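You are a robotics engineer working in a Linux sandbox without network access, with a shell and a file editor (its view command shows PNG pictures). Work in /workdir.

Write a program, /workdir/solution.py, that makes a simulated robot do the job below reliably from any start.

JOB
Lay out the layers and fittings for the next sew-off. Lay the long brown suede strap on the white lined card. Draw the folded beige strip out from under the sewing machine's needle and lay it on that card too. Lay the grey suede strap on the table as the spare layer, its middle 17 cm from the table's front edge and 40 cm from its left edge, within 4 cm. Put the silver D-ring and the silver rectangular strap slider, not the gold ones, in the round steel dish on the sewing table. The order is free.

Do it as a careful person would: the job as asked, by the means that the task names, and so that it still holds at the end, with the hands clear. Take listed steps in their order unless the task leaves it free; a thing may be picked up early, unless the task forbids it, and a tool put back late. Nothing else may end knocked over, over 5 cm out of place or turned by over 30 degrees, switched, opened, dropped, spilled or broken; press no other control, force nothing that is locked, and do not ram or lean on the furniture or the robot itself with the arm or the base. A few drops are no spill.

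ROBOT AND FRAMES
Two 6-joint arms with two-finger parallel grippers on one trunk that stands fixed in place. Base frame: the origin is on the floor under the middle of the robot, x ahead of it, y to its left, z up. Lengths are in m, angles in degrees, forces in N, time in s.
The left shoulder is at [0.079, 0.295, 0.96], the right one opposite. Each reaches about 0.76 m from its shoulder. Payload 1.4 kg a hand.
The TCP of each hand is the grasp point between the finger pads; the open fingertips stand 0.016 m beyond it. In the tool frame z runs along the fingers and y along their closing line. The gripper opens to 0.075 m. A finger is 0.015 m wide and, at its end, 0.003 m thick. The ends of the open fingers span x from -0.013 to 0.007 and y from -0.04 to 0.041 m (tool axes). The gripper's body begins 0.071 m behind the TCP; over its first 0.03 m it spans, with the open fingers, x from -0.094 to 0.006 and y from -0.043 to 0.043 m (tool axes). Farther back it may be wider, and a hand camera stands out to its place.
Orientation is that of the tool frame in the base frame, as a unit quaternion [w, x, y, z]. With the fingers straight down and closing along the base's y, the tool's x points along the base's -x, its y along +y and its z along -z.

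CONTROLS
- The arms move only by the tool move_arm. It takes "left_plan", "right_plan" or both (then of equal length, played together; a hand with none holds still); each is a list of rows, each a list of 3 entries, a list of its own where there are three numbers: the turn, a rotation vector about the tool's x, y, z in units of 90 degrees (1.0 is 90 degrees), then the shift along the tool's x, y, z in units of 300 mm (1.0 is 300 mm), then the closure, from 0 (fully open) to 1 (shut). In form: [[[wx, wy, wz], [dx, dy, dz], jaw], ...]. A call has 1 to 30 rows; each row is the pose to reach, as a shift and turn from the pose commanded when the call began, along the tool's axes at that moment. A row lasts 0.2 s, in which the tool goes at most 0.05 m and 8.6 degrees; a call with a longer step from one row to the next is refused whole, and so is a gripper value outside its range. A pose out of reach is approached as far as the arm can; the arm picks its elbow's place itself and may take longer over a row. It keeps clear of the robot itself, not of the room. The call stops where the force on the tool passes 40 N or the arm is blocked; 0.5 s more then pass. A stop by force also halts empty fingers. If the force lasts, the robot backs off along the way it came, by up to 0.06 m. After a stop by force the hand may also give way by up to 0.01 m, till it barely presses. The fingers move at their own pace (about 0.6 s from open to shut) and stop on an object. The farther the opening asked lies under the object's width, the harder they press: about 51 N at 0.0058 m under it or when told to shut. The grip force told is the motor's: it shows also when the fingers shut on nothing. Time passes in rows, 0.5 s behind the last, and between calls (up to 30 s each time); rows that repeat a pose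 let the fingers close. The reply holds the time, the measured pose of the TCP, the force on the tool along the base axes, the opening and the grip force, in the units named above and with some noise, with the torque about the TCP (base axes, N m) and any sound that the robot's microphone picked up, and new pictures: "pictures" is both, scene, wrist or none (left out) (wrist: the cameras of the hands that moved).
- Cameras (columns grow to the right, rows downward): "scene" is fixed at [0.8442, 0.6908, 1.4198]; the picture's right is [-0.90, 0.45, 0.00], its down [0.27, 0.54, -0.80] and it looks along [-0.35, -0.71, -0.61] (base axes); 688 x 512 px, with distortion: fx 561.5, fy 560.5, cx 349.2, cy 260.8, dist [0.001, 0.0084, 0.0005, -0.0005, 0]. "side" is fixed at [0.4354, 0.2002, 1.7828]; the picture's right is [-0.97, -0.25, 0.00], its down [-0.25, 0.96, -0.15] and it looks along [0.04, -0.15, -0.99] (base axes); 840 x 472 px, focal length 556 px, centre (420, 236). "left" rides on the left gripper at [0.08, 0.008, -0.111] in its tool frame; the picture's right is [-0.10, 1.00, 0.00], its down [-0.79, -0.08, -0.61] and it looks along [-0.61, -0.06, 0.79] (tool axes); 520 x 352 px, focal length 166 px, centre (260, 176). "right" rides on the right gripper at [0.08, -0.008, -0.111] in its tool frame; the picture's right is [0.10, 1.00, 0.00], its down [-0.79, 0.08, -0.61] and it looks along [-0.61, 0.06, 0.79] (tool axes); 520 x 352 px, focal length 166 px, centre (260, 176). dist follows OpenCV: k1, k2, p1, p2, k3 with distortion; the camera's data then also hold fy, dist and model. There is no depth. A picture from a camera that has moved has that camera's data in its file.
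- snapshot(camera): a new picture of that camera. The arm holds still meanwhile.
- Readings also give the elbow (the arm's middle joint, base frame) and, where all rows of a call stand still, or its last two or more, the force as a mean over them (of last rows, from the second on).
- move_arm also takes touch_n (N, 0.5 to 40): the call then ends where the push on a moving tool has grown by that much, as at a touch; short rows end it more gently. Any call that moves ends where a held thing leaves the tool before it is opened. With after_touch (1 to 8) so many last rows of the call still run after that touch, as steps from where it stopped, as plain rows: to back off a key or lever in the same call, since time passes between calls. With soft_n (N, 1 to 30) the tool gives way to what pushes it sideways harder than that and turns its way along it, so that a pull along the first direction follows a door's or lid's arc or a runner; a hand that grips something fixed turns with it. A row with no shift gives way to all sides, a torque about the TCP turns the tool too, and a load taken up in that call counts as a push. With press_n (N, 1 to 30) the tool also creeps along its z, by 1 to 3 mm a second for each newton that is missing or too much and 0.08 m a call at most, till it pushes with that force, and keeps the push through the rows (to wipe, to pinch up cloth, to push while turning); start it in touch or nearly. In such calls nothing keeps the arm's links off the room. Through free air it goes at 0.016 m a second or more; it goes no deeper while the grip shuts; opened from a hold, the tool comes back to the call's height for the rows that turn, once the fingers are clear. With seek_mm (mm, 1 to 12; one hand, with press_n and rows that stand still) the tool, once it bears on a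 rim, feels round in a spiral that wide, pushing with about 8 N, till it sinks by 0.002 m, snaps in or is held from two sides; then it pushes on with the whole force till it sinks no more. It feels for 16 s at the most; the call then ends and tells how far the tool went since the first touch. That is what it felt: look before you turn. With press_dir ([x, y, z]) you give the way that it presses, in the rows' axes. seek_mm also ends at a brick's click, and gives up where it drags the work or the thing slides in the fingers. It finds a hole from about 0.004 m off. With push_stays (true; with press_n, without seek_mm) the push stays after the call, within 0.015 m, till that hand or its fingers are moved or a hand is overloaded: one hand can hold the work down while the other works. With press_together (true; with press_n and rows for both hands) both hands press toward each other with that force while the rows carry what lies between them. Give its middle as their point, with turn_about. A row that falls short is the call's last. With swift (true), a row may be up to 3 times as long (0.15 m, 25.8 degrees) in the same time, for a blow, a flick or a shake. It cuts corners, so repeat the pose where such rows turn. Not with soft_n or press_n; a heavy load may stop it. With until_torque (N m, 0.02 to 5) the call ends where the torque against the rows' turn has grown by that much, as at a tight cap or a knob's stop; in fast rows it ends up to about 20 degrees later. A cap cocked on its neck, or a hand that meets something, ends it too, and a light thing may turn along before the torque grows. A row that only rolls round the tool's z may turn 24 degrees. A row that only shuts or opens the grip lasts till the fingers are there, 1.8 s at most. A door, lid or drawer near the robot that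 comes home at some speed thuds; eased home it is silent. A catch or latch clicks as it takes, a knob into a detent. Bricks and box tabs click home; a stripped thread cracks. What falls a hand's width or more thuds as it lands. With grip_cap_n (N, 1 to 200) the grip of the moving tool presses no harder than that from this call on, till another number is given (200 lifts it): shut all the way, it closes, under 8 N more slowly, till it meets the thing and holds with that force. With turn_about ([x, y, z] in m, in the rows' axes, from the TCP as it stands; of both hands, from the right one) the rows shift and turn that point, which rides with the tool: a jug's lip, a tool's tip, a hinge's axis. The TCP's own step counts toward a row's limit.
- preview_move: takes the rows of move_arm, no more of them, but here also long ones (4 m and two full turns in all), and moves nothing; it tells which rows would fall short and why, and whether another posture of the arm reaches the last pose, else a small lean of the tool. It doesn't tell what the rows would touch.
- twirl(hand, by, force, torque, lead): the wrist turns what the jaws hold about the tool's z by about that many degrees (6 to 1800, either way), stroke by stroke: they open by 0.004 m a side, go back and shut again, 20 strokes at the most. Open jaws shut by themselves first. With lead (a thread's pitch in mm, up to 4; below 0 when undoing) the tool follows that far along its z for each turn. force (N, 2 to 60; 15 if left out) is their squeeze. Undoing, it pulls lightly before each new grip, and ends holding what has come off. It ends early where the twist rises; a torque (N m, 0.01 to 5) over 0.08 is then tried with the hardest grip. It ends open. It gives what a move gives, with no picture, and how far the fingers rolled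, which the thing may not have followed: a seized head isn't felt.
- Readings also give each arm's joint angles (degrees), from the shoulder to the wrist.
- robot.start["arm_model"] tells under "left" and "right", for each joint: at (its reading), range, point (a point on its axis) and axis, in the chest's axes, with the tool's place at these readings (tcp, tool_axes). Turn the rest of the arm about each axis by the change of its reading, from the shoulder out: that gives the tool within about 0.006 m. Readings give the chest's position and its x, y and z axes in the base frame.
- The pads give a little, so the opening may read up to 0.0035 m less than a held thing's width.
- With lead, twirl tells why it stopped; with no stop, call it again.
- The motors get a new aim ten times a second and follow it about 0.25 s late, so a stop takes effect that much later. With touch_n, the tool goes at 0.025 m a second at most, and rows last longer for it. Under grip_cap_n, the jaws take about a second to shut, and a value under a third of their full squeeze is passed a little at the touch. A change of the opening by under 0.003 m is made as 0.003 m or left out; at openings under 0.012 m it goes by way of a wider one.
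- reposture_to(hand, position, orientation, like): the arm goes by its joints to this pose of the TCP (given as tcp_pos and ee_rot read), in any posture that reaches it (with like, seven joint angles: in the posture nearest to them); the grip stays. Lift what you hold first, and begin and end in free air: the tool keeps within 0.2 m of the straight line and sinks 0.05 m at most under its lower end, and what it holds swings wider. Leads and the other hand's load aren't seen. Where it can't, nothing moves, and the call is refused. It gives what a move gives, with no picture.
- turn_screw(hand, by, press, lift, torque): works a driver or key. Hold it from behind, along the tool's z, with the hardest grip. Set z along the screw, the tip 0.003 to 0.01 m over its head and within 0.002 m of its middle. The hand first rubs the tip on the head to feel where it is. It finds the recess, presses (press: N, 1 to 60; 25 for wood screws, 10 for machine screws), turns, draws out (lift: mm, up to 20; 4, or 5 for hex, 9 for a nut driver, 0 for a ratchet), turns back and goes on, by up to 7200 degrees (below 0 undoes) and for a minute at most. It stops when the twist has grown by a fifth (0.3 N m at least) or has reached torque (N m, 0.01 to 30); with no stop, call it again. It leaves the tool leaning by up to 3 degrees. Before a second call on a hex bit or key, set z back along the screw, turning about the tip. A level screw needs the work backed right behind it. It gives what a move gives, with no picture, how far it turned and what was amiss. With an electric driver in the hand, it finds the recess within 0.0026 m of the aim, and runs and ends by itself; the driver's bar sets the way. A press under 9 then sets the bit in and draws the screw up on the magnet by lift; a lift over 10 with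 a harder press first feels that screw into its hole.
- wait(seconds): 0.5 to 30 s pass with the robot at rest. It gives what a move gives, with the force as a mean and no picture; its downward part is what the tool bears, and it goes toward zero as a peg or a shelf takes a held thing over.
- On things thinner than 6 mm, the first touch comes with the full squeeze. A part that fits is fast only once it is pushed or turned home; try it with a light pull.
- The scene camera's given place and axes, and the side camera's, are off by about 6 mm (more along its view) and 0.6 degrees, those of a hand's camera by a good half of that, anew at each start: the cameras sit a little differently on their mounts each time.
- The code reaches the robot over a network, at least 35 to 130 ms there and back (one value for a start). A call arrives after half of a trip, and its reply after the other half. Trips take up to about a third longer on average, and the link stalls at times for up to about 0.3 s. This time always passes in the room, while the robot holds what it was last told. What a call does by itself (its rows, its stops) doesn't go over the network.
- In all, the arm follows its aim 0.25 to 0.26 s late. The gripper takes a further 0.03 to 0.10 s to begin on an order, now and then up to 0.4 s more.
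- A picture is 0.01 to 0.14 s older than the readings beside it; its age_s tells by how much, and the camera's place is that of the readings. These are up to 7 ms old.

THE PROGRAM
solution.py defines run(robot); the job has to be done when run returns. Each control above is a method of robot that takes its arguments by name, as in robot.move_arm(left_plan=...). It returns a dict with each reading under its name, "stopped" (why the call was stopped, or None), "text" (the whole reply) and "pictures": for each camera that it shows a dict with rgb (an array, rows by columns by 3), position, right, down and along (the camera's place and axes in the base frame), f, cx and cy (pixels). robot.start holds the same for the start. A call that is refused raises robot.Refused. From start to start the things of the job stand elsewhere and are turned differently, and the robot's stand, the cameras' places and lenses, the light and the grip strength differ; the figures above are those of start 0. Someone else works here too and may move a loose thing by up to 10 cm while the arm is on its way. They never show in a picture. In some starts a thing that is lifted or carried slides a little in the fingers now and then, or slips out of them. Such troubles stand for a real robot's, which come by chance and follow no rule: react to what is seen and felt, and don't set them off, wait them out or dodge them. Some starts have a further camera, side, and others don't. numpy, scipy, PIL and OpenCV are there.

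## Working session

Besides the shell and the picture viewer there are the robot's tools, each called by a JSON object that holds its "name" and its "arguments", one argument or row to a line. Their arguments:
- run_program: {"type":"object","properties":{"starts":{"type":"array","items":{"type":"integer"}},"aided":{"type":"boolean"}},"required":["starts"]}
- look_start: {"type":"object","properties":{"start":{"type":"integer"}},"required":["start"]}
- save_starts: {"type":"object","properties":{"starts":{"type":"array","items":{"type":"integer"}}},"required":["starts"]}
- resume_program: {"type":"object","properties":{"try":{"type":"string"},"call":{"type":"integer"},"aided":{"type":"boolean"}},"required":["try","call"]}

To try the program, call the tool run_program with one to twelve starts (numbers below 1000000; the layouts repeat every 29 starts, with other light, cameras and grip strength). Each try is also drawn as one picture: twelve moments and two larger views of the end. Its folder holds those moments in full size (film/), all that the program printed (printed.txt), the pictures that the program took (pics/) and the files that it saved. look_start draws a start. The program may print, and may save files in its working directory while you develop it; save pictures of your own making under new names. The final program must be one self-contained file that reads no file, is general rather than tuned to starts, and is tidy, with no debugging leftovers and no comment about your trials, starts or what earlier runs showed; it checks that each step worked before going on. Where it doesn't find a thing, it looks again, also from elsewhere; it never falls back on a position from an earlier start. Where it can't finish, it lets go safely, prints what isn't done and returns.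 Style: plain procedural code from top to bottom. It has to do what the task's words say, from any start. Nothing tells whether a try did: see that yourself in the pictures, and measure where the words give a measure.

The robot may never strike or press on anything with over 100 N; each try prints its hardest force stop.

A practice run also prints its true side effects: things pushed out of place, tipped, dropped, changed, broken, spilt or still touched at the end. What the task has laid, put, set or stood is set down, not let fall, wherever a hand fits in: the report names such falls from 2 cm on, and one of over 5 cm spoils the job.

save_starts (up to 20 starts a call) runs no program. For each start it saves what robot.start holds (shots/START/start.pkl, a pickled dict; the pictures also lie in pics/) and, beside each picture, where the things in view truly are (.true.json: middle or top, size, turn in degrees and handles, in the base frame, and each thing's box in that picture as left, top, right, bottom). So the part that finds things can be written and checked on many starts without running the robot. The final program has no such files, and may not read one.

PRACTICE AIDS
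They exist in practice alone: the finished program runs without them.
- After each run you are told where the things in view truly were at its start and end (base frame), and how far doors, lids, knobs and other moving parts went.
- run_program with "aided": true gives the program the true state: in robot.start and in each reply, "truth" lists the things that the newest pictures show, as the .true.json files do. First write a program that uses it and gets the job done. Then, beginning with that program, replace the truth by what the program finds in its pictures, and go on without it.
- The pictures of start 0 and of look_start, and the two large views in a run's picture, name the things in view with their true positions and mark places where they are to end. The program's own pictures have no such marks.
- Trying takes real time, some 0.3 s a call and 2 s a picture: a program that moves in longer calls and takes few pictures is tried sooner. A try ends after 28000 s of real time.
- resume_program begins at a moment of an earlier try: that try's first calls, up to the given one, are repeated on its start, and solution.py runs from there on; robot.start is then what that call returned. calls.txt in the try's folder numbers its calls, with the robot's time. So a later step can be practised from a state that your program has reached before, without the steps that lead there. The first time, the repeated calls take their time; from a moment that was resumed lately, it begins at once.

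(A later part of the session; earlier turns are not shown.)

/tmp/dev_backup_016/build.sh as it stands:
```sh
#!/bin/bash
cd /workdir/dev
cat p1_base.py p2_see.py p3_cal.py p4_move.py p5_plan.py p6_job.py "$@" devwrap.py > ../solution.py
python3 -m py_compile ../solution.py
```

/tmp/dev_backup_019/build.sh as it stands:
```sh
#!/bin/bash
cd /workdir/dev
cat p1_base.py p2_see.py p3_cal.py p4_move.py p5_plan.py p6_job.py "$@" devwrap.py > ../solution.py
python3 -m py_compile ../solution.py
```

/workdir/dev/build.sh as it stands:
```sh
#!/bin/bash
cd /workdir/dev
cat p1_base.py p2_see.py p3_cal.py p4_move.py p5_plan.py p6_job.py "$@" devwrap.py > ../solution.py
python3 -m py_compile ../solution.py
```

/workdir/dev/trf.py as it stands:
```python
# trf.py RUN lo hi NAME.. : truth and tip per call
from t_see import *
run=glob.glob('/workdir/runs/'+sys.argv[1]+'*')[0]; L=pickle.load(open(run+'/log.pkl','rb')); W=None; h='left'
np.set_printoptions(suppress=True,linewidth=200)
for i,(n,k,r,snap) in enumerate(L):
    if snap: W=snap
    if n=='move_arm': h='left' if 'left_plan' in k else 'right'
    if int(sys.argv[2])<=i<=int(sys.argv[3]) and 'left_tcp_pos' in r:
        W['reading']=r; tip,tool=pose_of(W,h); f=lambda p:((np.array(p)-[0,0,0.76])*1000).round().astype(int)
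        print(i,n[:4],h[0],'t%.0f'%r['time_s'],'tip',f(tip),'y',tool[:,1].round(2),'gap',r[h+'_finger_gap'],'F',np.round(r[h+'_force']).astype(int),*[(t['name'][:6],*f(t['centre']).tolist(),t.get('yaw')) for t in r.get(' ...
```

{"name": "run_program", "arguments": {
  "starts": [265,241,243,244,247,248],
  "aided": true
}}

```text
start 265: the program ran to its end; ended at 387 s after 246 calls; force stops 0; side effects: none; picture: runs/040_start265/film.png
truly, at the start (base frame, m): suede strap middle [0.55, 0.26, 0.761], its own corners [[0.474, 0.277, 0.763], [0.477, 0.232, 0.761], [0.626, 0.243, 0.761], [0.623, 0.288, 0.763]], 100% lying open; job card middle [0.605, 0.054, 0.76], turned 111.0 degrees; folded suede strip middle [0.802, 0.0, 0.83], its own corners [[0.857, 0.019, 0.859], [0.857, -0.019, 0.859], [0.855, -0.019, 0.861], [0.855, 0.018, 0.861]], 45% lying open; suede strap middle [0.531, 0.449, 0.761], its own corners [[0.458, 0.477, 0.763], [0.454, 0.432, 0.761], [0.603, 0.42, 0.761], [0.607, 0.465, 0.763]], 100% lying open; sewing table front top [0.51, -0.1, 0.76], turned -90.0 degrees; D-ring middle [0.395, -0.188, 0.762], turned -82.0 degrees; fittings dish middle [0.582, -0.149, 0.781], turned -3.0 degrees; strap slider middle [0.51, -0.043, 0.762], turned 164.0 degrees
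truly, at the end (base frame, m): suede strap middle [0.595, 0.034, 0.767], its own corners [[0.565, 0.105, 0.77], [0.53, 0.077, 0.767], [0.626, -0.037, 0.761], [0.66, -0.008, 0.764]], 100% lying open; job card middle [0.61, 0.051, 0.76], turned 113.0 degrees; folded suede strip middle [0.621, 0.056, 0.775], its own corners [[0.666, 0.015, 0.796], [0.632, 0.0, 0.803], [0.634, 0.001, 0.81], [0.667, 0.016, 0.8]], 44% lying open; suede strap middle [0.549, 0.265, 0.764], its own corners [[0.475, 0.289, 0.762], [0.474, 0.244, 0.762], [0.623, 0.24, 0.766], [0.625, 0.285, 0.766]], 100% lying open; sewing table front top [0.51, -0.1, 0.76], turned -90.0 degrees; D-ring middle [0.591, -0.13, 0.776], turned -87.0 degrees; fittings dish middle [0.582, -0.149, 0.781], turned -3.0 degrees; strap slider middle [0.583, -0.173, 0.776], turned 161.0 degrees
truly, parts that move: slide plate slides from 0 (shut) to 50 (open) mm: 0 at the start, 0 to 0 on the way, 0 at the end; leather clip jaw turns from 0 (shut) to 28 (open) degrees: -0 at the start, -0 to -0 on the way, -0 at the end; thread tension dial turns from 0 (shut) to 240 (open) degrees: -0 at the start, -0 to -0 on the way, 0 at the end; needle bar slides from -24 (shut) to 10 (open) mm: -0 at the start, -0 to -0 on the way, -0 at the end; presser foot thumb screw turns from 0 (shut) to 90 (open) degrees: 0 at the start, 0 to 0 on the way, 0 at the end; presser foot slides from 0 (shut) to 12 (open) mm: 11.4 at the start, 11.4 to 11.7 on the way, 11.7 at the end; zigzag slider slides from 0 (shut) to 36 (open) mm: 0 at the start, 0 to 0 on the way, 0 at the end; drop feed knob turns from 0 (shut) to 90 (open) degrees: 0 at the start, 0 to 0 on the way, 0 at the end
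All is laid out.

start 241: the program ran to its end; ended at 382 s after 258 calls; force stops 0; side effects: none; picture: runs/040_start241/film.png
truly, at the start (base frame, m): suede strap middle [0.45, 0.26, 0.761], its own corners [[0.374, 0.277, 0.763], [0.377, 0.232, 0.761], [0.526, 0.243, 0.761], [0.523, 0.288, 0.763]], 100% lying open; job card middle [0.467, 0.034, 0.76], turned 6.0 degrees; folded suede strip middle [0.702, 0.0, 0.83], its own corners [[0.757, 0.019, 0.859], [0.757, -0.019, 0.859], [0.755, -0.019, 0.861], [0.755, 0.018, 0.861]], 45% lying open; suede strap middle [0.431, 0.449, 0.761], its own corners [[0.358, 0.477, 0.763], [0.354, 0.432, 0.761], [0.503, 0.42, 0.761], [0.507, 0.465, 0.763]], 100% lying open; sewing table front top [0.41, -0.1, 0.76], turned -90.0 degrees; D-ring middle [0.345, -0.047, 0.762], turned 158.0 degrees; fittings dish middle [0.469, -0.259, 0.781], turned -143.0 degrees; strap slider middle [0.522, -0.096, 0.762], turned 145.0 degrees; zigzag slider middle [0.651, -0.1, 1.001], slid to 0.0 (shut 0.0, open 0.036); stitch length dial middle [0.652, -0.222, 0.972], turned to 200.0 degrees (shut 0.0, open 250.0); reverse button middle [0.655, -0.222, 0.917], slid to -0.0 (shut 0.0, open 0.007); thread tension dial middle [0.66, -0.038, 0.926], turned to -0.0 degrees (shut 0.0, open 240.0); bobbin winder latch middle [0.679, -0.224, 1.051], slid to 0.0 (shut 0.0, open 0.008); power switch middle [0.655, -0.232, 0.882], slid to 0.02 (shut 0.0, open 0.02); drop feed knob middle [0.643, -0.205, 0.832], turned to 0.0 degrees (shut 0.0, open 90.0); doubled suede offcut middle [0.639, 0.199, 0.762], its own corners [[0.685, 0.248, 0.761], [0.704, 0.211, 0.761], [0.699, 0.205, 0.762], [0.68, 0.243, 0.762]], 55%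 lying open
truly, at the end (base frame, m): suede strap middle [0.472, 0.016, 0.765], its own corners [[0.396, 0.031, 0.762], [0.4, -0.013, 0.761], [0.549, 0.002, 0.765], [0.544, 0.047, 0.769]], 100% lying open; job card middle [0.47, 0.033, 0.76], turned 7.0 degrees; folded suede strip middle [0.47, 0.044, 0.772], its own corners [[0.523, 0.072, 0.798], [0.525, 0.035, 0.806], [0.524, 0.035, 0.806], [0.521, 0.072, 0.798]], 44% lying open; suede strap middle [0.447, 0.262, 0.767], its own corners [[0.373, 0.284, 0.761], [0.373, 0.24, 0.761], [0.521, 0.238, 0.771], [0.522, 0.283, 0.77]], 98% lying open; sewing table front top [0.41, -0.1, 0.76], turned -90.0 degrees; D-ring middle [0.468, -0.235, 0.776], turned 151.0 degrees; fittings dish middle [0.469, -0.259, 0.781], turned -143.0 degrees; strap slider middle [0.467, -0.277, 0.776], turned 119.0 degrees; suede brush middle [0.6, -0.6, 0.776], turned -10.0 degrees; speed pedal middle [0.658, -0.46, 0.793], turned to -0.0 degrees (shut 0.0, open 10.0); suede eraser middle [0.59, -0.665, 0.769], turned -20.0 degrees; doubled suede offcut middle [0.628, 0.345, 0.762], its own corners [[0.69, 0.382, 0.761], [0.7, 0.343, 0.761], [0.689, 0.337, 0.762], [0.681, 0.376, 0.762]], 56% lying open; stitch length dial middle [0.652, -0.222, 0.972], turned to 200.0 degrees (shut 0.0, open 250.0); foot control middle [0.66, -0.46, 0.771], turned -90.0 degrees; hand wheel middle [0.7, -0.293, 0.99], turned to -0.1 degrees (shut 0.0, open 360.0); reverse button middle [0.655, -0.222, 0.917], slid to -0.0 (shut 0.0, open 0.007)
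truly, parts that move: zigzag slider slides from 0 (shut) to 36 (open) mm: 0 at the start, 0 to 0 on the way, 0 at the end; stitch length dial turns from 0 (shut) to 250 (open) degrees: 200 at the start, 200 to 200 on the way, 200 at the end; reverse button slides from 0 (shut) to 7 (open) mm: -0 at the start, -0 to -0 on the way, -0 at the end; thread tension dial turns from 0 (shut) to 240 (open) degrees: -0 at the start, -0 to -0 on the way, 0 at the end; bobbin winder latch slides from 0 (shut) to 8 (open) mm: 0 at the start, 0 to 0 on the way, 0 at the end; power switch slides from 0 (shut) to 20 (open) mm: 20 at the start, 20 to 20 on the way, 20 at the end; drop feed knob turns from 0 (shut) to 90 (open) degrees: 0 at the start, 0 to 0 on the way, 0 at the end; foot pressure knob turns from 0 (shut) to 180 (open) degrees: 90 at the start, 90 to 90 on the way, 90 at the end
Mishap: the fingers missed the strap slider.
All is laid out.

start 243: the program ran to its end; ended at 350 s after 231 calls; force stops 0; side effects: none; picture: runs/040_start243/film.png
truly, at the start (base frame, m): suede strap middle [0.5, 0.21, 0.761], its own corners [[0.424, 0.227, 0.763], [0.427, 0.182, 0.761], [0.576, 0.193, 0.761], [0.573, 0.238, 0.763]], 100% lying open; job card middle [0.414, -0.01, 0.76], turned -153.0 degrees; folded suede strip middle [0.752, -0.05, 0.83], its own corners [[0.807, -0.031, 0.859], [0.807, -0.069, 0.859], [0.805, -0.069, 0.861], [0.805, -0.032, 0.861]], 45% lying open; suede strap middle [0.481, 0.399, 0.761], its own corners [[0.408, 0.427, 0.763], [0.404, 0.382, 0.761], [0.553, 0.37, 0.761], [0.557, 0.415, 0.763]], 100% lying open; sewing table front top [0.46, -0.15, 0.76], turned -90.0 degrees; D-ring middle [0.534, -0.101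, 0.762], turned -34.0 degrees; fittings dish middle [0.505, -0.266, 0.781], turned -95.0 degrees; strap slider middle [0.58, -0.138, 0.762], turned 174.0 degrees; zigzag slider middle [0.701, -0.15, 1.001], slid to 0.0 (shut 0.0, open 0.036); stitch length dial middle [0.702, -0.272, 0.972], turned to 200.0 degrees (shut 0.0, open 250.0); thread tension dial middle [0.71, -0.088, 0.926], turned to -0.0 degrees (shut 0.0, open 240.0); reverse button middle [0.705, -0.272, 0.917], slid to -0.0 (shut 0.0, open 0.007); thread take-up lever middle [0.733, -0.057, 0.997], turned to 0.0 degrees (shut -25.0, open 60.0); bobbin winder latch middle [0.729, -0.274, 1.051], slid to 0.0 (shut 0.0, open 0.008); drop feed knob middle [0.693, -0.255, 0.832], turned to 0.0 degrees (shut 0.0, open 90.0); power switch middle [0.705, -0.282, 0.882], slid to 0.02 (shut 0.0, open 0.02)
truly, at the end (base frame, m): suede strap middle [0.422, -0.022, 0.766], its own corners [[0.346, -0.035, 0.764], [0.366, -0.075, 0.762], [0.499, -0.007, 0.764], [0.478, 0.033, 0.767]], 100% lying open; job card middle [0.417, -0.008, 0.76], turned -154.0 degrees; folded suede strip middle [0.412, 0.012, 0.776], its own corners [[0.45, 0.057, 0.798], [0.467, 0.024, 0.804], [0.468, 0.024, 0.811], [0.451, 0.058, 0.807]], 46% lying open; suede strap middle [0.494, 0.215, 0.767], its own corners [[0.419, 0.234, 0.763], [0.42, 0.19, 0.761], [0.568, 0.195, 0.77], [0.567, 0.239, 0.769]], 100% lying open; sewing table front top [0.46, -0.15, 0.76], turned -90.0 degrees; D-ring middle [0.507, -0.243, 0.776], turned -31.0 degrees; fittings dish middle [0.505, -0.266, 0.781], turned -95.0 degrees; strap slider middle [0.506, -0.286, 0.776], turned 179.0 degrees; stitch length dial middle [0.702, -0.272, 0.972], turned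 to 200.0 degrees (shut 0.0, open 250.0)
truly, parts that move: zigzag slider slides from 0 (shut) to 36 (open) mm: 0 at the start, 0 to 0 on the way, 0 at the end; stitch length dial turns from 0 (shut) to 250 (open) degrees: 200 at the start, 200 to 200 on the way, 200 at the end; thread tension dial turns from 0 (shut) to 240 (open) degrees: -0 at the start, -0 to -0 on the way, 0 at the end; reverse button slides from 0 (shut) to 7 (open) mm: -0 at the start, -0 to -0 on the way, -0 at the end; thread take-up lever turns from -25 (shut) to 60 (open) degrees: 0 at the start, 0 to 0.1 on the way, 0.1 at the end; bobbin winder latch slides from 0 (shut) to 8 (open) mm: 0 at the start, 0 to 0 on the way, 0 at the end; drop feed knob turns from 0 (shut) to 90 (open) degrees: 0 at the start, 0 to 0 on the way, 0 at the end; power switch slides from 0 (shut) to 20 (open) mm: 20 at the start, 20 to 20 on the way, 20 at the end
All is laid out.

start 244: the program ran to its end; ended at 415 s after 255 calls; force stops 0; side effects: none; picture: runs/040_start244/film.png
truly, at the start (base frame, m): suede strap middle [0.5, 0.26, 0.761], its own corners [[0.424, 0.277, 0.763], [0.427, 0.232, 0.761], [0.576, 0.243, 0.761], [0.573, 0.288, 0.763]], 100% lying open; job card middle [0.567, 0.074, 0.76], turned 109.0 degrees; folded suede strip middle [0.752, 0.001, 0.83], its own corners [[0.807, 0.019, 0.859], [0.807, -0.018, 0.859], [0.805, -0.019, 0.861], [0.805, 0.019, 0.861]], 45% lying open; suede strap middle [0.48, 0.449, 0.761], its own corners [[0.408, 0.477, 0.763], [0.404, 0.432, 0.761], [0.553, 0.421, 0.761], [0.557, 0.465, 0.763]], 100% lying open; sewing table front top [0.46, -0.1, 0.76], turned -90.0 degrees; D-ring middle [0.417, 0.159, 0.762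], turned -147.0 degrees; fittings dish middle [0.501, -0.142, 0.781], turned -22.0 degrees; strap slider middle [0.438, 0.078, 0.762], turned -28.0 degrees; zigzag slider middle [0.701, -0.1, 1.001], slid to 0.0 (shut 0.0, open 0.036)
truly, at the end (base frame, m): suede strap middle [0.586, 0.08, 0.765], its own corners [[0.584, 0.158, 0.764], [0.541, 0.144, 0.763], [0.588, 0.002, 0.764], [0.631, 0.017, 0.767]], 100% lying open; job card middle [0.572, 0.075, 0.76], turned 112.0 degrees; folded suede strip middle [0.553, 0.067, 0.774], its own corners [[0.576, 0.016, 0.799], [0.539, 0.009, 0.796], [0.556, 0.012, 0.808], [0.592, 0.02, 0.8]], 46% lying open; suede strap middle [0.497, 0.258, 0.765], its own corners [[0.422, 0.279, 0.763], [0.423, 0.234, 0.762], [0.572, 0.236, 0.767], [0.571, 0.281, 0.766]], 100% lying open; sewing table front top [0.46, -0.1, 0.76], turned -90.0 degrees; D-ring middle [0.496, -0.124, 0.776], turned -150.0 degrees; fittings dish middle [0.501, -0.142, 0.781], turned -22.0 degrees; strap slider middle [0.497, -0.163, 0.776], turned -21.0 degrees; suede brush middle [0.65, -0.6, 0.776], turned -10.0 degrees
truly, parts that move: zigzag slider slides from 0 (shut) to 36 (open) mm: 0 at the start, 0 to 0 on the way, 0 at the end; slide plate slides from 0 (shut) to 50 (open) mm: 0 at the start, 0 to 0 on the way, 0 at the end; leather clip jaw turns from 0 (shut) to 28 (open) degrees: -0 at the start, -0 to -0 on the way, -0 at the end; thread tension dial turns from 0 (shut) to 240 (open) degrees: -0 at the start, -0 to -0 on the way, 0 at the end; presser foot thumb screw turns from 0 (shut) to 90 (open) degrees: 0 at the start, 0 to 0 on the way, 0 at the end; presser foot slides from 0 (shut) to 12 (open) mm: 11.4 at the start, 11.4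 to 11.7 on the way, 11.7 at the end; foot pressure knob turns from 0 (shut) to 180 (open) degrees: 90 at the start, 90 to 90 on the way, 90 at the end; drop feed knob turns from 0 (shut) to 90 (open) degrees: 0 at the start, 0 to 0 on the way, 0 at the end
Mishap: the fingers missed the strap slider.
All is laid out.

start 247: the program ran to its end; ended at 369 s after 238 calls; force stops 0; side effects: none; picture: runs/040_start247/film.png
truly, at the start (base frame, m): suede strap middle [0.5, 0.16, 0.761], its own corners [[0.424, 0.177, 0.763], [0.427, 0.132, 0.761], [0.576, 0.143, 0.761], [0.573, 0.188, 0.763]], 100% lying open; job card middle [0.443, -0.015, 0.76], turned 43.0 degrees; folded suede strip middle [0.752, -0.1, 0.83], its own corners [[0.807, -0.081, 0.859], [0.807, -0.119, 0.859], [0.805, -0.119, 0.861], [0.805, -0.082, 0.861]], 45% lying open; suede strap middle [0.481, 0.349, 0.761], its own corners [[0.408, 0.377, 0.763], [0.404, 0.332, 0.761], [0.553, 0.32, 0.761], [0.557, 0.365, 0.763]], 100% lying open; sewing table front top [0.46, -0.2, 0.76], turned -90.0 degrees; D-ring middle [0.463, -0.162, 0.762], turned -14.0 degrees; fittings dish middle [0.468, -0.297, 0.781], turned 44.0 degrees; strap slider middle [0.579, -0.036, 0.762], turned 61.0 degrees; zigzag slider middle [0.701, -0.2, 1.001], slid to 0.0 (shut 0.0, open 0.036); thread tension dial middle [0.71, -0.138, 0.926], turned to -0.0 degrees (shut 0.0, open 240.0)
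truly, at the end (base frame, m): suede strap middle [0.454, -0.032, 0.768], its own corners [[0.385, -0.067, 0.762], [0.416, -0.099, 0.761], [0.522, 0.004, 0.767], [0.491, 0.036, 0.768]], 100% lying open; job card middle [0.444, -0.015, 0.76], turned 43.0 degrees; folded suede strip middle [0.436, -0.004, 0.775], its own corners [[0.465, 0.053, 0.786], [0.49, 0.026, 0.797], [0.489, 0.028, 0.799], [0.464, 0.054, 0.79]], 45% lying open; suede strap middle [0.497, 0.16, 0.765], its own corners [[0.423, 0.185, 0.762], [0.421, 0.14, 0.762], [0.57, 0.135, 0.768], [0.572, 0.179, 0.767]], 100% lying open; sewing table front top [0.46, -0.2, 0.76], turned -90.0 degrees; D-ring middle [0.469, -0.274, 0.776], turned -11.0 degrees; fittings dish middle [0.468, -0.297, 0.781], turned 44.0 degrees; strap slider middle [0.47, -0.322, 0.776], turned 70.0 degrees; stitch length dial middle [0.702, -0.322, 0.972], turned to 200.0 degrees (shut 0.0, open 250.0); reverse button middle [0.705, -0.322, 0.917], slid to -0.0 (shut 0.0, open 0.007); power switch middle [0.705, -0.332, 0.882], slid to 0.02 (shut 0.0, open 0.02)
truly, parts that move: zigzag slider slides from 0 (shut) to 36 (open) mm: 0 at the start, 0 to 0 on the way, 0 at the end; thread tension dial turns from 0 (shut) to 240 (open) degrees: -0 at the start, -0 to -0 on the way, 0 at the end; stitch length dial turns from 0 (shut) to 250 (open) degrees: 200 at the start, 200 to 200 on the way, 200 at the end; reverse button slides from 0 (shut) to 7 (open) mm: -0 at the start, -0 to -0 on the way, -0 at the end; power switch slides from 0 (shut) to 20 (open) mm: 20 at the start, 20 to 20 on the way, 20 at the end; leather clip jaw turns from 0 (shut) to 28 (open) degrees: -0 at the start, -0 to -0 on the way, -0 at the end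; slide plate slides from 0 (shut) to 50 (open) mm: 0 at the start, 0 to 0 on the way, 0 at the end; thread take-up lever turns from -25 (shut) to 60 (open) degrees: 0 at the start, 0 to 0 on the way, 0 at the end
All is laid out.

start 248: the program ran to its end; ended at 396 s after 259 calls; force stops 0; side effects: none; picture: runs/040_start248/film.png
truly, at the start (base frame, m): suede strap middle [0.55, 0.16, 0.761], its own corners [[0.474, 0.177, 0.763], [0.477, 0.132, 0.761], [0.626, 0.143, 0.761], [0.623, 0.188, 0.763]], 100% lying open; job card middle [0.508, 0.075, 0.76], turned -179.0 degrees; folded suede strip middle [0.802, -0.1, 0.83], its own corners [[0.857, -0.081, 0.859], [0.857, -0.119, 0.859], [0.855, -0.119, 0.861], [0.855, -0.082, 0.861]], 45% lying open; suede strap middle [0.531, 0.349, 0.761], its own corners [[0.458, 0.377, 0.763], [0.454, 0.332, 0.761], [0.603, 0.32, 0.761], [0.607, 0.365, 0.763]], 100% lying open; sewing table front top [0.51, -0.2, 0.76], turned -90.0 degrees; D-ring middle [0.404, 0.039, 0.762], turned -41.0 degrees; fittings dish middle [0.517, -0.318, 0.781], turned -69.0 degrees; strap slider middle [0.471, -0.052, 0.762], turned -9.0 degrees
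truly, at the end (base frame, m): suede strap middle [0.505, 0.061, 0.767], its own corners [[0.431, 0.086, 0.761], [0.43, 0.041, 0.761], [0.578, 0.037, 0.767], [0.579, 0.082, 0.77]], 98% lying open; job card middle [0.509, 0.077, 0.76], turned -180.0 degrees; folded suede strip middle [0.505, 0.092, 0.773], its own corners [[0.559, 0.117, 0.797], [0.56, 0.08, 0.805], [0.558, 0.081, 0.805], [0.558, 0.117, 0.797]], 44% lying open; suede strap middle [0.549, 0.16, 0.765], its own corners [[0.473, 0.179, 0.762], [0.475, 0.134, 0.762], [0.624, 0.14, 0.768], [0.622, 0.185, 0.767]], 100% lying open; sewing table front top [0.51, -0.2, 0.76], turned -90.0 degrees; D-ring middle [0.513, -0.296, 0.776], turned -24.0 degrees; fittings dish middle [0.517, -0.318, 0.781], turned -69.0 degrees; strap slider middle [0.515, -0.339, 0.776], turned 10.0 degrees
truly, parts that move: leather clip jaw turns from 0 (shut) to 28 (open) degrees: -0 at the start, -0 to -0 on the way, -0 at the end; slide plate slides from 0 (shut) to 50 (open) mm: 0 at the start, 0 to 0 on the way, 0 at the end; thread tension dial turns from 0 (shut) to 240 (open) degrees: -0 at the start, -0 to -0 on the way, 0 at the end; needle bar slides from -24 (shut) to 10 (open) mm: -0 at the start, -0 to -0 on the way, -0 at the end; zigzag slider slides from 0 (shut) to 36 (open) mm: 0 at the start, 0 to 0 on the way, 0 at the end; presser foot slides from 0 (shut) to 12 (open) mm: 11.4 at the start, 11.4 to 11.7 on the way, 11.7 at the end; presser foot thumb screw turns from 0 (shut) to 90 (open) degrees: 0 at the start, 0 to 0 on the way, 0 at the end; stitch length dial turns from 0 (shut) to 250 (open) degrees: 200 at the start, 200 to 200 on the way, 200 at the end
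Mishap: the fingers missed the D-ring.
All is laid out.
```

```bash
cd /workdir/dev && for s in 241 244 248; do echo == $s; grep -B6 -A8 "Mishap" ../runs/040_start$s/say.txt | cut -c1-130; done; python3 score.py 040; python3 t_skew.py 040
```

```text
== 241
75 pinch strap slider right cost 0.1 tilt 14 offset -0.000
78   find right dish (array([ 0.464, -0.259, -0.077]), np.float64(0.84))
78   find right strap slider (array([ 0.518, -0.097,  2.567]), 0.76)
78 pinch strap slider right cost 0.1 tilt 14 offset -0.000
86 touch [-0.0005  0.0007  0.0031] 2 0.016
88 gap 0.0 41.2 [-0.0006 -0.0014  0.004 ]
88 PRINT Mishap: the fingers missed the strap slider.
95   find right strap slider (array([ 0.468, -0.096,  2.724]), 0.81)
98   find right strap slider (array([ 0.466, -0.096,  2.698]), 0.82)
101   find right strap slider (array([ 0.465, -0.098,  2.672]), 0.83)
101 ===== strap slider
101 pinch strap slider right cost 0.0 tilt 5 offset -0.000
104   find right dish (array([ 0.464, -0.259, -0.077]), np.float64(0.87))
104   find right strap slider (array([ 0.466, -0.099,  2.672]), 0.78)
104 pinch strap slider right cost 0.0 tilt 5 offset -0.000
== 244
74 ===== strap slider
74 pinch strap slider right cost 0.1 tilt 14 offset -0.000
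77   find right strap slider (array([0.432, 0.084, 2.671]), 0.83)
77 pinch strap slider right cost 0.1 tilt 14 offset -0.000
86 touch [-0.0009 -0.0007  0.0034] 2 0.015
88 gap 0.0 40.1 [-0.001   0.0012  0.0039]
88 PRINT Mishap: the fingers missed the strap slider.
95   find right strap slider (array([0.47 , 0.031, 2.881]), 0.8)
98   find right strap slider (array([0.47 , 0.031, 2.802]), 0.85)
101   find right strap slider (array([0.468, 0.029, 2.829]), 0.82)
101 ===== strap slider
101 pinch strap slider right cost 0.1 tilt 10 offset -0.000
104   find right dish (array([ 0.497, -0.142,  0.132]), 0.69)
104   find right strap slider (array([0.471, 0.033, 2.829]), 0.81)
104 pinch strap slider right cost 0.1 tilt 14 offset -0.000
== 248
36 ===== D-ring
36 pinch D-ring right cost 0.0 tilt 5 offset 0.000
39   find right D-ring (array([0.411, 0.035, 5.604]), 0.92)
39 pinch D-ring right cost 0.0 tilt 5 offset 0.000
47 touch [-0.0005 -0.0005  0.0044] 2 0.018
49 gap 0.0 39.4 [-0.0012 -0.0011  0.0044]
49 PRINT Mishap: the fingers missed the D-ring.
56   find right D-ring (array([0.423, 0.12 , 5.761]), 0.91)
59   find right D-ring (array([0.421, 0.122, 5.839]), 0.67)
62   find right D-ring (array([0.424, 0.117, 5.944]), 0.9)
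62 ===== D-ring
62 pinch D-ring right cost 1.0 tilt 20 offset 0.000
65   find right D-ring (array([0.421, 0.124, 5.761]), 0.84)
65 pinch D-ring right cost 0.7 tilt 20 offset 0.000
75 touch [0.0001 0.0011 0.0077] 2 0.015
040_start241 gre: strip 230,-58 brown 1,-16 card 0/0° | end: strip 1,11 brown 0,-17 card 3/0°
040_start243 gre: strip -283,189 brown 1,14 card 0/0° | end: strip -4,-20 brown 2,15 card 3/-1°
040_start244 gre: strip -140,-138 brown 0,-14 card 3/4° | end: strip 0,21 brown -1,-15 card 5/3°
040_start247 gre: strip 168,-271 brown -5,-13 card 1/0° | end: strip 2,14 brown -4,-19 card 1/0°
040_start248 gre: strip -291,180 brown 5,15 card 0/0° | end: strip 4,-15 brown 4,16 card 2/0°
040_start265 gre: strip -118,-163 brown 1,18 card 2/0° | end: strip 0,-12 brown -10,20 card 5/2°
040t241 l t44>45 touch  -1/0 gap 3.9 rise  12 | before  33, -5 end y -4 | held  32,  1 z  6 end y  4 | laid  32,  1
040t243 r t44>45 touch  -4/0 gap 2.7 rise  14 | before  26, -7 end y-11 | held  23, -6 z  4 end y -6 | laid  23, -4
040t244 l t46>45 touch  -9/0 gap 5.3 rise  -3 | before  37, -1 end y  5 | held  38,  1 z 28 end y -3 | laid  37,  3
040t247 r t44>45 touch  -1/0 gap 5.1 rise  -0 | before  35,  1 end y -2 | held  34, -6 z  4 end y -6 | laid  34, -5
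040t248 r t50>45 touch  -3/0 gap 4.6 rise  16 | before  18,  7 end y  5 | held  16,  2 z  1 end y -0 | laid  16,  4
```

```bash
cd /workdir/dev && python3 trf.py 040_start241 76 90 slider | cut -c1-170; python3 trf.py 040_start244 75 90 "strap slider" | cut -c1-170; python3 trf.py 040_start248 37 51 D-ring | cut -c1-170
```

```text
76 wait r t142 tip [ 522 -100   59] y [0.56 0.83 0.01] gap 0.075 F [-7 -4  0] ('strap ', 522, -96, 2, 145.0) ('zigzag', 651, -100, 241, None) 
78 move r t144 tip [ 518 -100   39] y [ 0.55  0.84 -0.  ] gap 0.075 F [-10  -5   0] ('strap ', 470, -96, 2, 155.0) 
79 move r t145 tip [518 -99  39] y [ 0.55  0.84 -0.  ] gap 0.0529 F [-2 -1  0] ('strap ', 470, -96, 2, 155.0) 
80 move r t147 tip [521 -98  21] y [0.55 0.84 0.01] gap 0.0529 F [-10  -5   1] ('strap ', 470, -96, 2, 155.0) 
81 move r t147 tip [519 -98  14] y [0.54 0.84 0.  ] gap 0.0529 F [6 2 0] ('strap ', 470, -96, 2, 155.0) 
82 move r t148 tip [518 -98   8] y [ 0.54  0.84 -0.  ] gap 0.0529 F [-1  0  1] ('strap ', 470, -96, 2, 155.0) 
83 move r t149 tip [519 -97   4] y [ 0.54  0.84 -0.  ] gap 0.0529 F [-1 -1  2] ('strap ', 470, -96, 2, 155.0) 
84 move r t150 tip [519 -97   4] y [ 0.54  0.84 -0.  ] gap 0.0529 F [7 2 4] ('strap ', 470, -96, 2, 155.0) 
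85 move r t151 tip [518 -97   3] y [ 0.54  0.84 -0.  ] gap 0.0529 F [5 2 6] ('strap ', 470, -96, 2, 155.0) 
86 move r t152 tip [519 -97   4] y [0.54 0.84 0.  ] gap 0.0529 F [4 1 2] ('strap ', 470, -96, 2, 155.0) 
87 move r t153 tip [518 -99   4] y [ 0.54  0.84 -0.  ] gap 0.0 F [-3 -2  2] ('strap ', 470, -96, 2, 155.0) 
88 wait r t155 tip [518 -99   4] y [ 0.54  0.84 -0.  ] gap 0.0 F [-4 -2  2] ('strap ', 470, -96, 2, 155.0) 
89 move r t156 tip [519 -97   4] y [0.54 0.84 0.  ] gap 0.0299 F [-4 -2  2] ('strap ', 470, -96, 2, 155.0) 
90 move r t158 tip [502 -92  50] y [ 0.54  0.84 -0.02] gap 0.0299 F [-2  0 -2] ('strap ', 470, -96, 2, 155.0) ('zigzag', 651, -100, 241, None) 
75 wait r t156 tip [437  81  62] y [-0.89  0.46 -0.  ] gap 0.0749 F [-1 -1  2] ('strap ', 438, 78, 2, -28.0) 
77 move r t158 tip [433  84  44] y [-0.89  0.46 -0.  ] gap 0.0749 F [ 0 -1  0] ('strap ', 466, 38, 2, -20.0) 
78 move r t159 tip [432  83  44] y [-0.89  0.46 -0.  ] gap 0.058 F [-3 -3  0] ('strap ', 472, 29, 2, -19.0) 
79 move r t161 tip [435  85  25] y [-0.89  0.46 -0.01] gap 0.058 F [1 2 2] ('strap ', 472, 29, 2, -19.0) 
80 move r t162 tip [430  83   8] y [-0.89  0.45  0.  ] gap 0.058 F [-9 -9  1] ('strap ', 472, 29, 2, -19.0) 
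81 move r t163 tip [432  84  14] y [-0.89  0.45 -0.  ] gap 0.058 F [-7 -8  0] ('strap ', 472, 29, 2, -19.0) 
82 move r t164 tip [434  86  13] y [-0.89  0.45 -0.  ] gap 0.058 F [-2 -1  2] ('strap ', 472, 29, 2, -19.0) 
83 move r t165 tip [431  83   4] y [-0.89  0.45  0.  ] gap 0.0578 F [9 9 1] ('strap ', 472, 29, 2, -19.0) 
84 move r t165 tip [431  83   4] y [-0.89  0.45 -0.  ] gap 0.0578 F [5 5 4] ('strap ', 472, 29, 2, -19.0) 
85 move r t166 tip [431  83   3] y [-0.89  0.45  0.  ] gap 0.0578 F [-2 -2  5] ('strap ', 472, 29, 2, -19.0) 
86 move r t167 tip [432  82   4] y [-0.89  0.46 -0.  ] gap 0.058 F [-3 -2  0] ('strap ', 472, 29, 2, -19.0) 
87 move r t169 tip [431  85   4] y [-0.89  0.45  0.01] gap 0.0 F [0 0 2] ('strap ', 472, 29, 2, -19.0) 
88 wait r t171 tip [431  85   4] y [-0.89  0.45  0.01] gap 0.0 F [0 0 2] ('strap ', 472, 29, 2, -19.0) 
89 move r t172 tip [437  84   4] y [-0.89  0.46 -0.01] gap 0.03 F [4 3 1] ('strap ', 472, 29, 2, -19.0) 
90 move r t174 tip [429  71  55] y [-0.89  0.46 -0.01] gap 0.03 F [6 5 0] ('strap ', 472, 29, 2, -19.0) 
37 wait r t103 tip [407  39  58] y [0.71 0.71 0.02] gap 0.0751 F [2 1 0] ('D-ring', 404, 39, 2, -41.0) 
39 move r t105 tip [408  33  47] y [0.63 0.77 0.01] gap 0.0751 F [-10  -8   0] ('D-ring', 405, 45, 2, -41.0) 
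40 move r t106 tip [408  32  44] y [0.63 0.78 0.01] gap 0.047 F [-5 -5  1] ('D-ring', 416, 122, 2, -28.0) 
41 move r t107 tip [410  35  22] y [0.63 0.78 0.01] gap 0.047 F [-4 -5  2] ('D-ring', 416, 122, 2, -28.0) 
42 move r t108 tip [409  32  13] y [ 0.63  0.78 -0.  ] gap 0.047 F [3 2 1] ('D-ring', 416, 122, 2, -28.0) 
43 move r t109 tip [408  32   7] y [ 0.63  0.78 -0.  ] gap 0.047 F [-3 -2  1] ('D-ring', 416, 122, 2, -28.0) 
44 move r t110 tip [408  32   5] y [ 0.63  0.78 -0.01] gap 0.047 F [-2 -1  2] ('D-ring', 416, 122, 2, -28.0) 
45 move r t110 tip [408  32   4] y [0.63 0.78 0.  ] gap 0.047 F [2 2 7] ('D-ring', 416, 122, 2, -28.0) 
46 move r t111 tip [408  32   4] y [0.63 0.78 0.  ] gap 0.047 F [2 3 5] ('D-ring', 416, 122, 2, -28.0) 
47 move r t112 tip [408  32   5] y [0.63 0.78 0.  ] gap 0.047 F [0 0 2] ('D-ring', 416, 122, 2, -28.0) 
48 move r t114 tip [408  31   4] y [ 0.63  0.78 -0.  ] gap 0.0 F [-4 -3  3] ('D-ring', 416, 122, 2, -28.0) 
49 wait r t116 tip [408  32   5] y [ 0.63  0.78 -0.  ] gap 0.0 F [-3 -4  2] ('D-ring', 416, 122, 2, -28.0) 
50 move r t117 tip [408  32   5] y [ 0.63  0.78 -0.  ] gap 0.03 F [-2 -2  2] ('D-ring', 416, 122, 2, -28.0) 
51 move r t119 tip [402  31  55] y [ 0.63  0.78 -0.02] gap 0.03 F [ 0  0 -3] ('D-ring', 416, 122, 2, -28.0) 
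```

{"name": "save_starts", "arguments": {
  "starts": [1001,2002,3003,4004,5005,6006,7007,8008,9009,10010,55511,77712,123456,234567,345678,456789,567891,678912,789123,999999]
}}

```text
shots/1001: start.pkl, pics/000_scene.true.json, pics/000_right.true.json, pics/000_left.true.json, pics/000_side.true.json
shots/2002: start.pkl, pics/000_scene.true.json, pics/000_right.true.json, pics/000_left.true.json, pics/000_side.true.json
shots/3003: start.pkl, pics/000_scene.true.json, pics/000_right.true.json, pics/000_left.true.json, pics/000_side.true.json
shots/4004: start.pkl, pics/000_scene.true.json, pics/000_right.true.json, pics/000_left.true.json, pics/000_side.true.json
shots/5005: start.pkl, pics/000_scene.true.json, pics/000_right.true.json, pics/000_left.true.json, pics/000_side.true.json
shots/6006: start.pkl, pics/000_scene.true.json, pics/000_right.true.json, pics/000_left.true.json, pics/000_side.true.json
shots/7007: start.pkl, pics/000_scene.true.json, pics/000_right.true.json, pics/000_left.true.json, pics/000_side.true.json
shots/8008: start.pkl, pics/000_scene.true.json, pics/000_right.true.json, pics/000_left.true.json, pics/000_side.true.json
shots/9009: start.pkl, pics/000_scene.true.json, pics/000_right.true.json, pics/000_left.true.json, pics/000_side.true.json
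shots/10010: start.pkl, pics/000_scene.true.json, pics/000_right.true.json, pics/000_left.true.json, pics/000_side.true.json
shots/55511: start.pkl, pics/000_scene.true.json, pics/000_right.true.json, pics/000_left.true.json, pics/000_side.true.json
shots/77712: start.pkl, pics/000_scene.true.json, pics/000_right.true.json, pics/000_left.true.json, pics/000_side.true.json
shots/123456: start.pkl, pics/000_scene.true.json, pics/000_right.true.json, pics/000_left.true.json, pics/000_side.true.json
shots/234567: start.pkl, pics/000_scene.true.json, pics/000_right.true.json, pics/000_left.true.json, pics/000_side.true.json
shots/345678: start.pkl, pics/000_scene.true.json, pics/000_right.true.json, pics/000_left.true.json, pics/000_side.true.json
shots/456789: start.pkl, pics/000_scene.true.json, pics/000_right.true.json, pics/000_left.true.json, pics/000_side.true.json
shots/567891: start.pkl, pics/000_scene.true.json, pics/000_right.true.json, pics/000_left.true.json, pics/000_side.true.json
shots/678912: start.pkl, pics/000_scene.true.json, pics/000_right.true.json, pics/000_left.true.json, pics/000_side.true.json
shots/789123: start.pkl, pics/000_scene.true.json, pics/000_right.true.json, pics/000_left.true.json, pics/000_side.true.json
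shots/999999: start.pkl, pics/000_scene.true.json, pics/000_right.true.json, pics/000_left.true.json, pics/000_side.true.json
```

```bash
cd /workdir/dev && rm -rf ../shots/{1001,2002,3003,4004,5005,6006,7007,8008,9009,10010,55511,77712,123456,234567,345678,456789,567891,678912,789123,999999}/pics && cat > x_noside.py <<'E'


_run_with_side = run
def run(robot):
    robot.start["pictures"].pop("side", None)
    _run_with_side(robot)
E
./build.sh x_noside.py; tail -45 ../solution.py | head -20
```

```text
    if attempt(survey, world):
        attempt(lay_out, world)
    park_both(world)
    missing = [name for name in DESTINATION if not is_in_place(world, name)]
    print("Not done: %s." % ", ".join(missing) if missing else "All is laid out.")


_run_with_side = run
def run(robot):
    robot.start["pictures"].pop("side", None)
    _run_with_side(robot)


# ======== development only
import pickle, time, traceback
DEV = {"log": [], "t0": time.time()}
np.set_printoptions(suppress=True, linewidth=200, precision=4)
def say(*a):
    print(len(DEV["log"]), *a, file=open("say.txt", "a"))
class _Spy:
```

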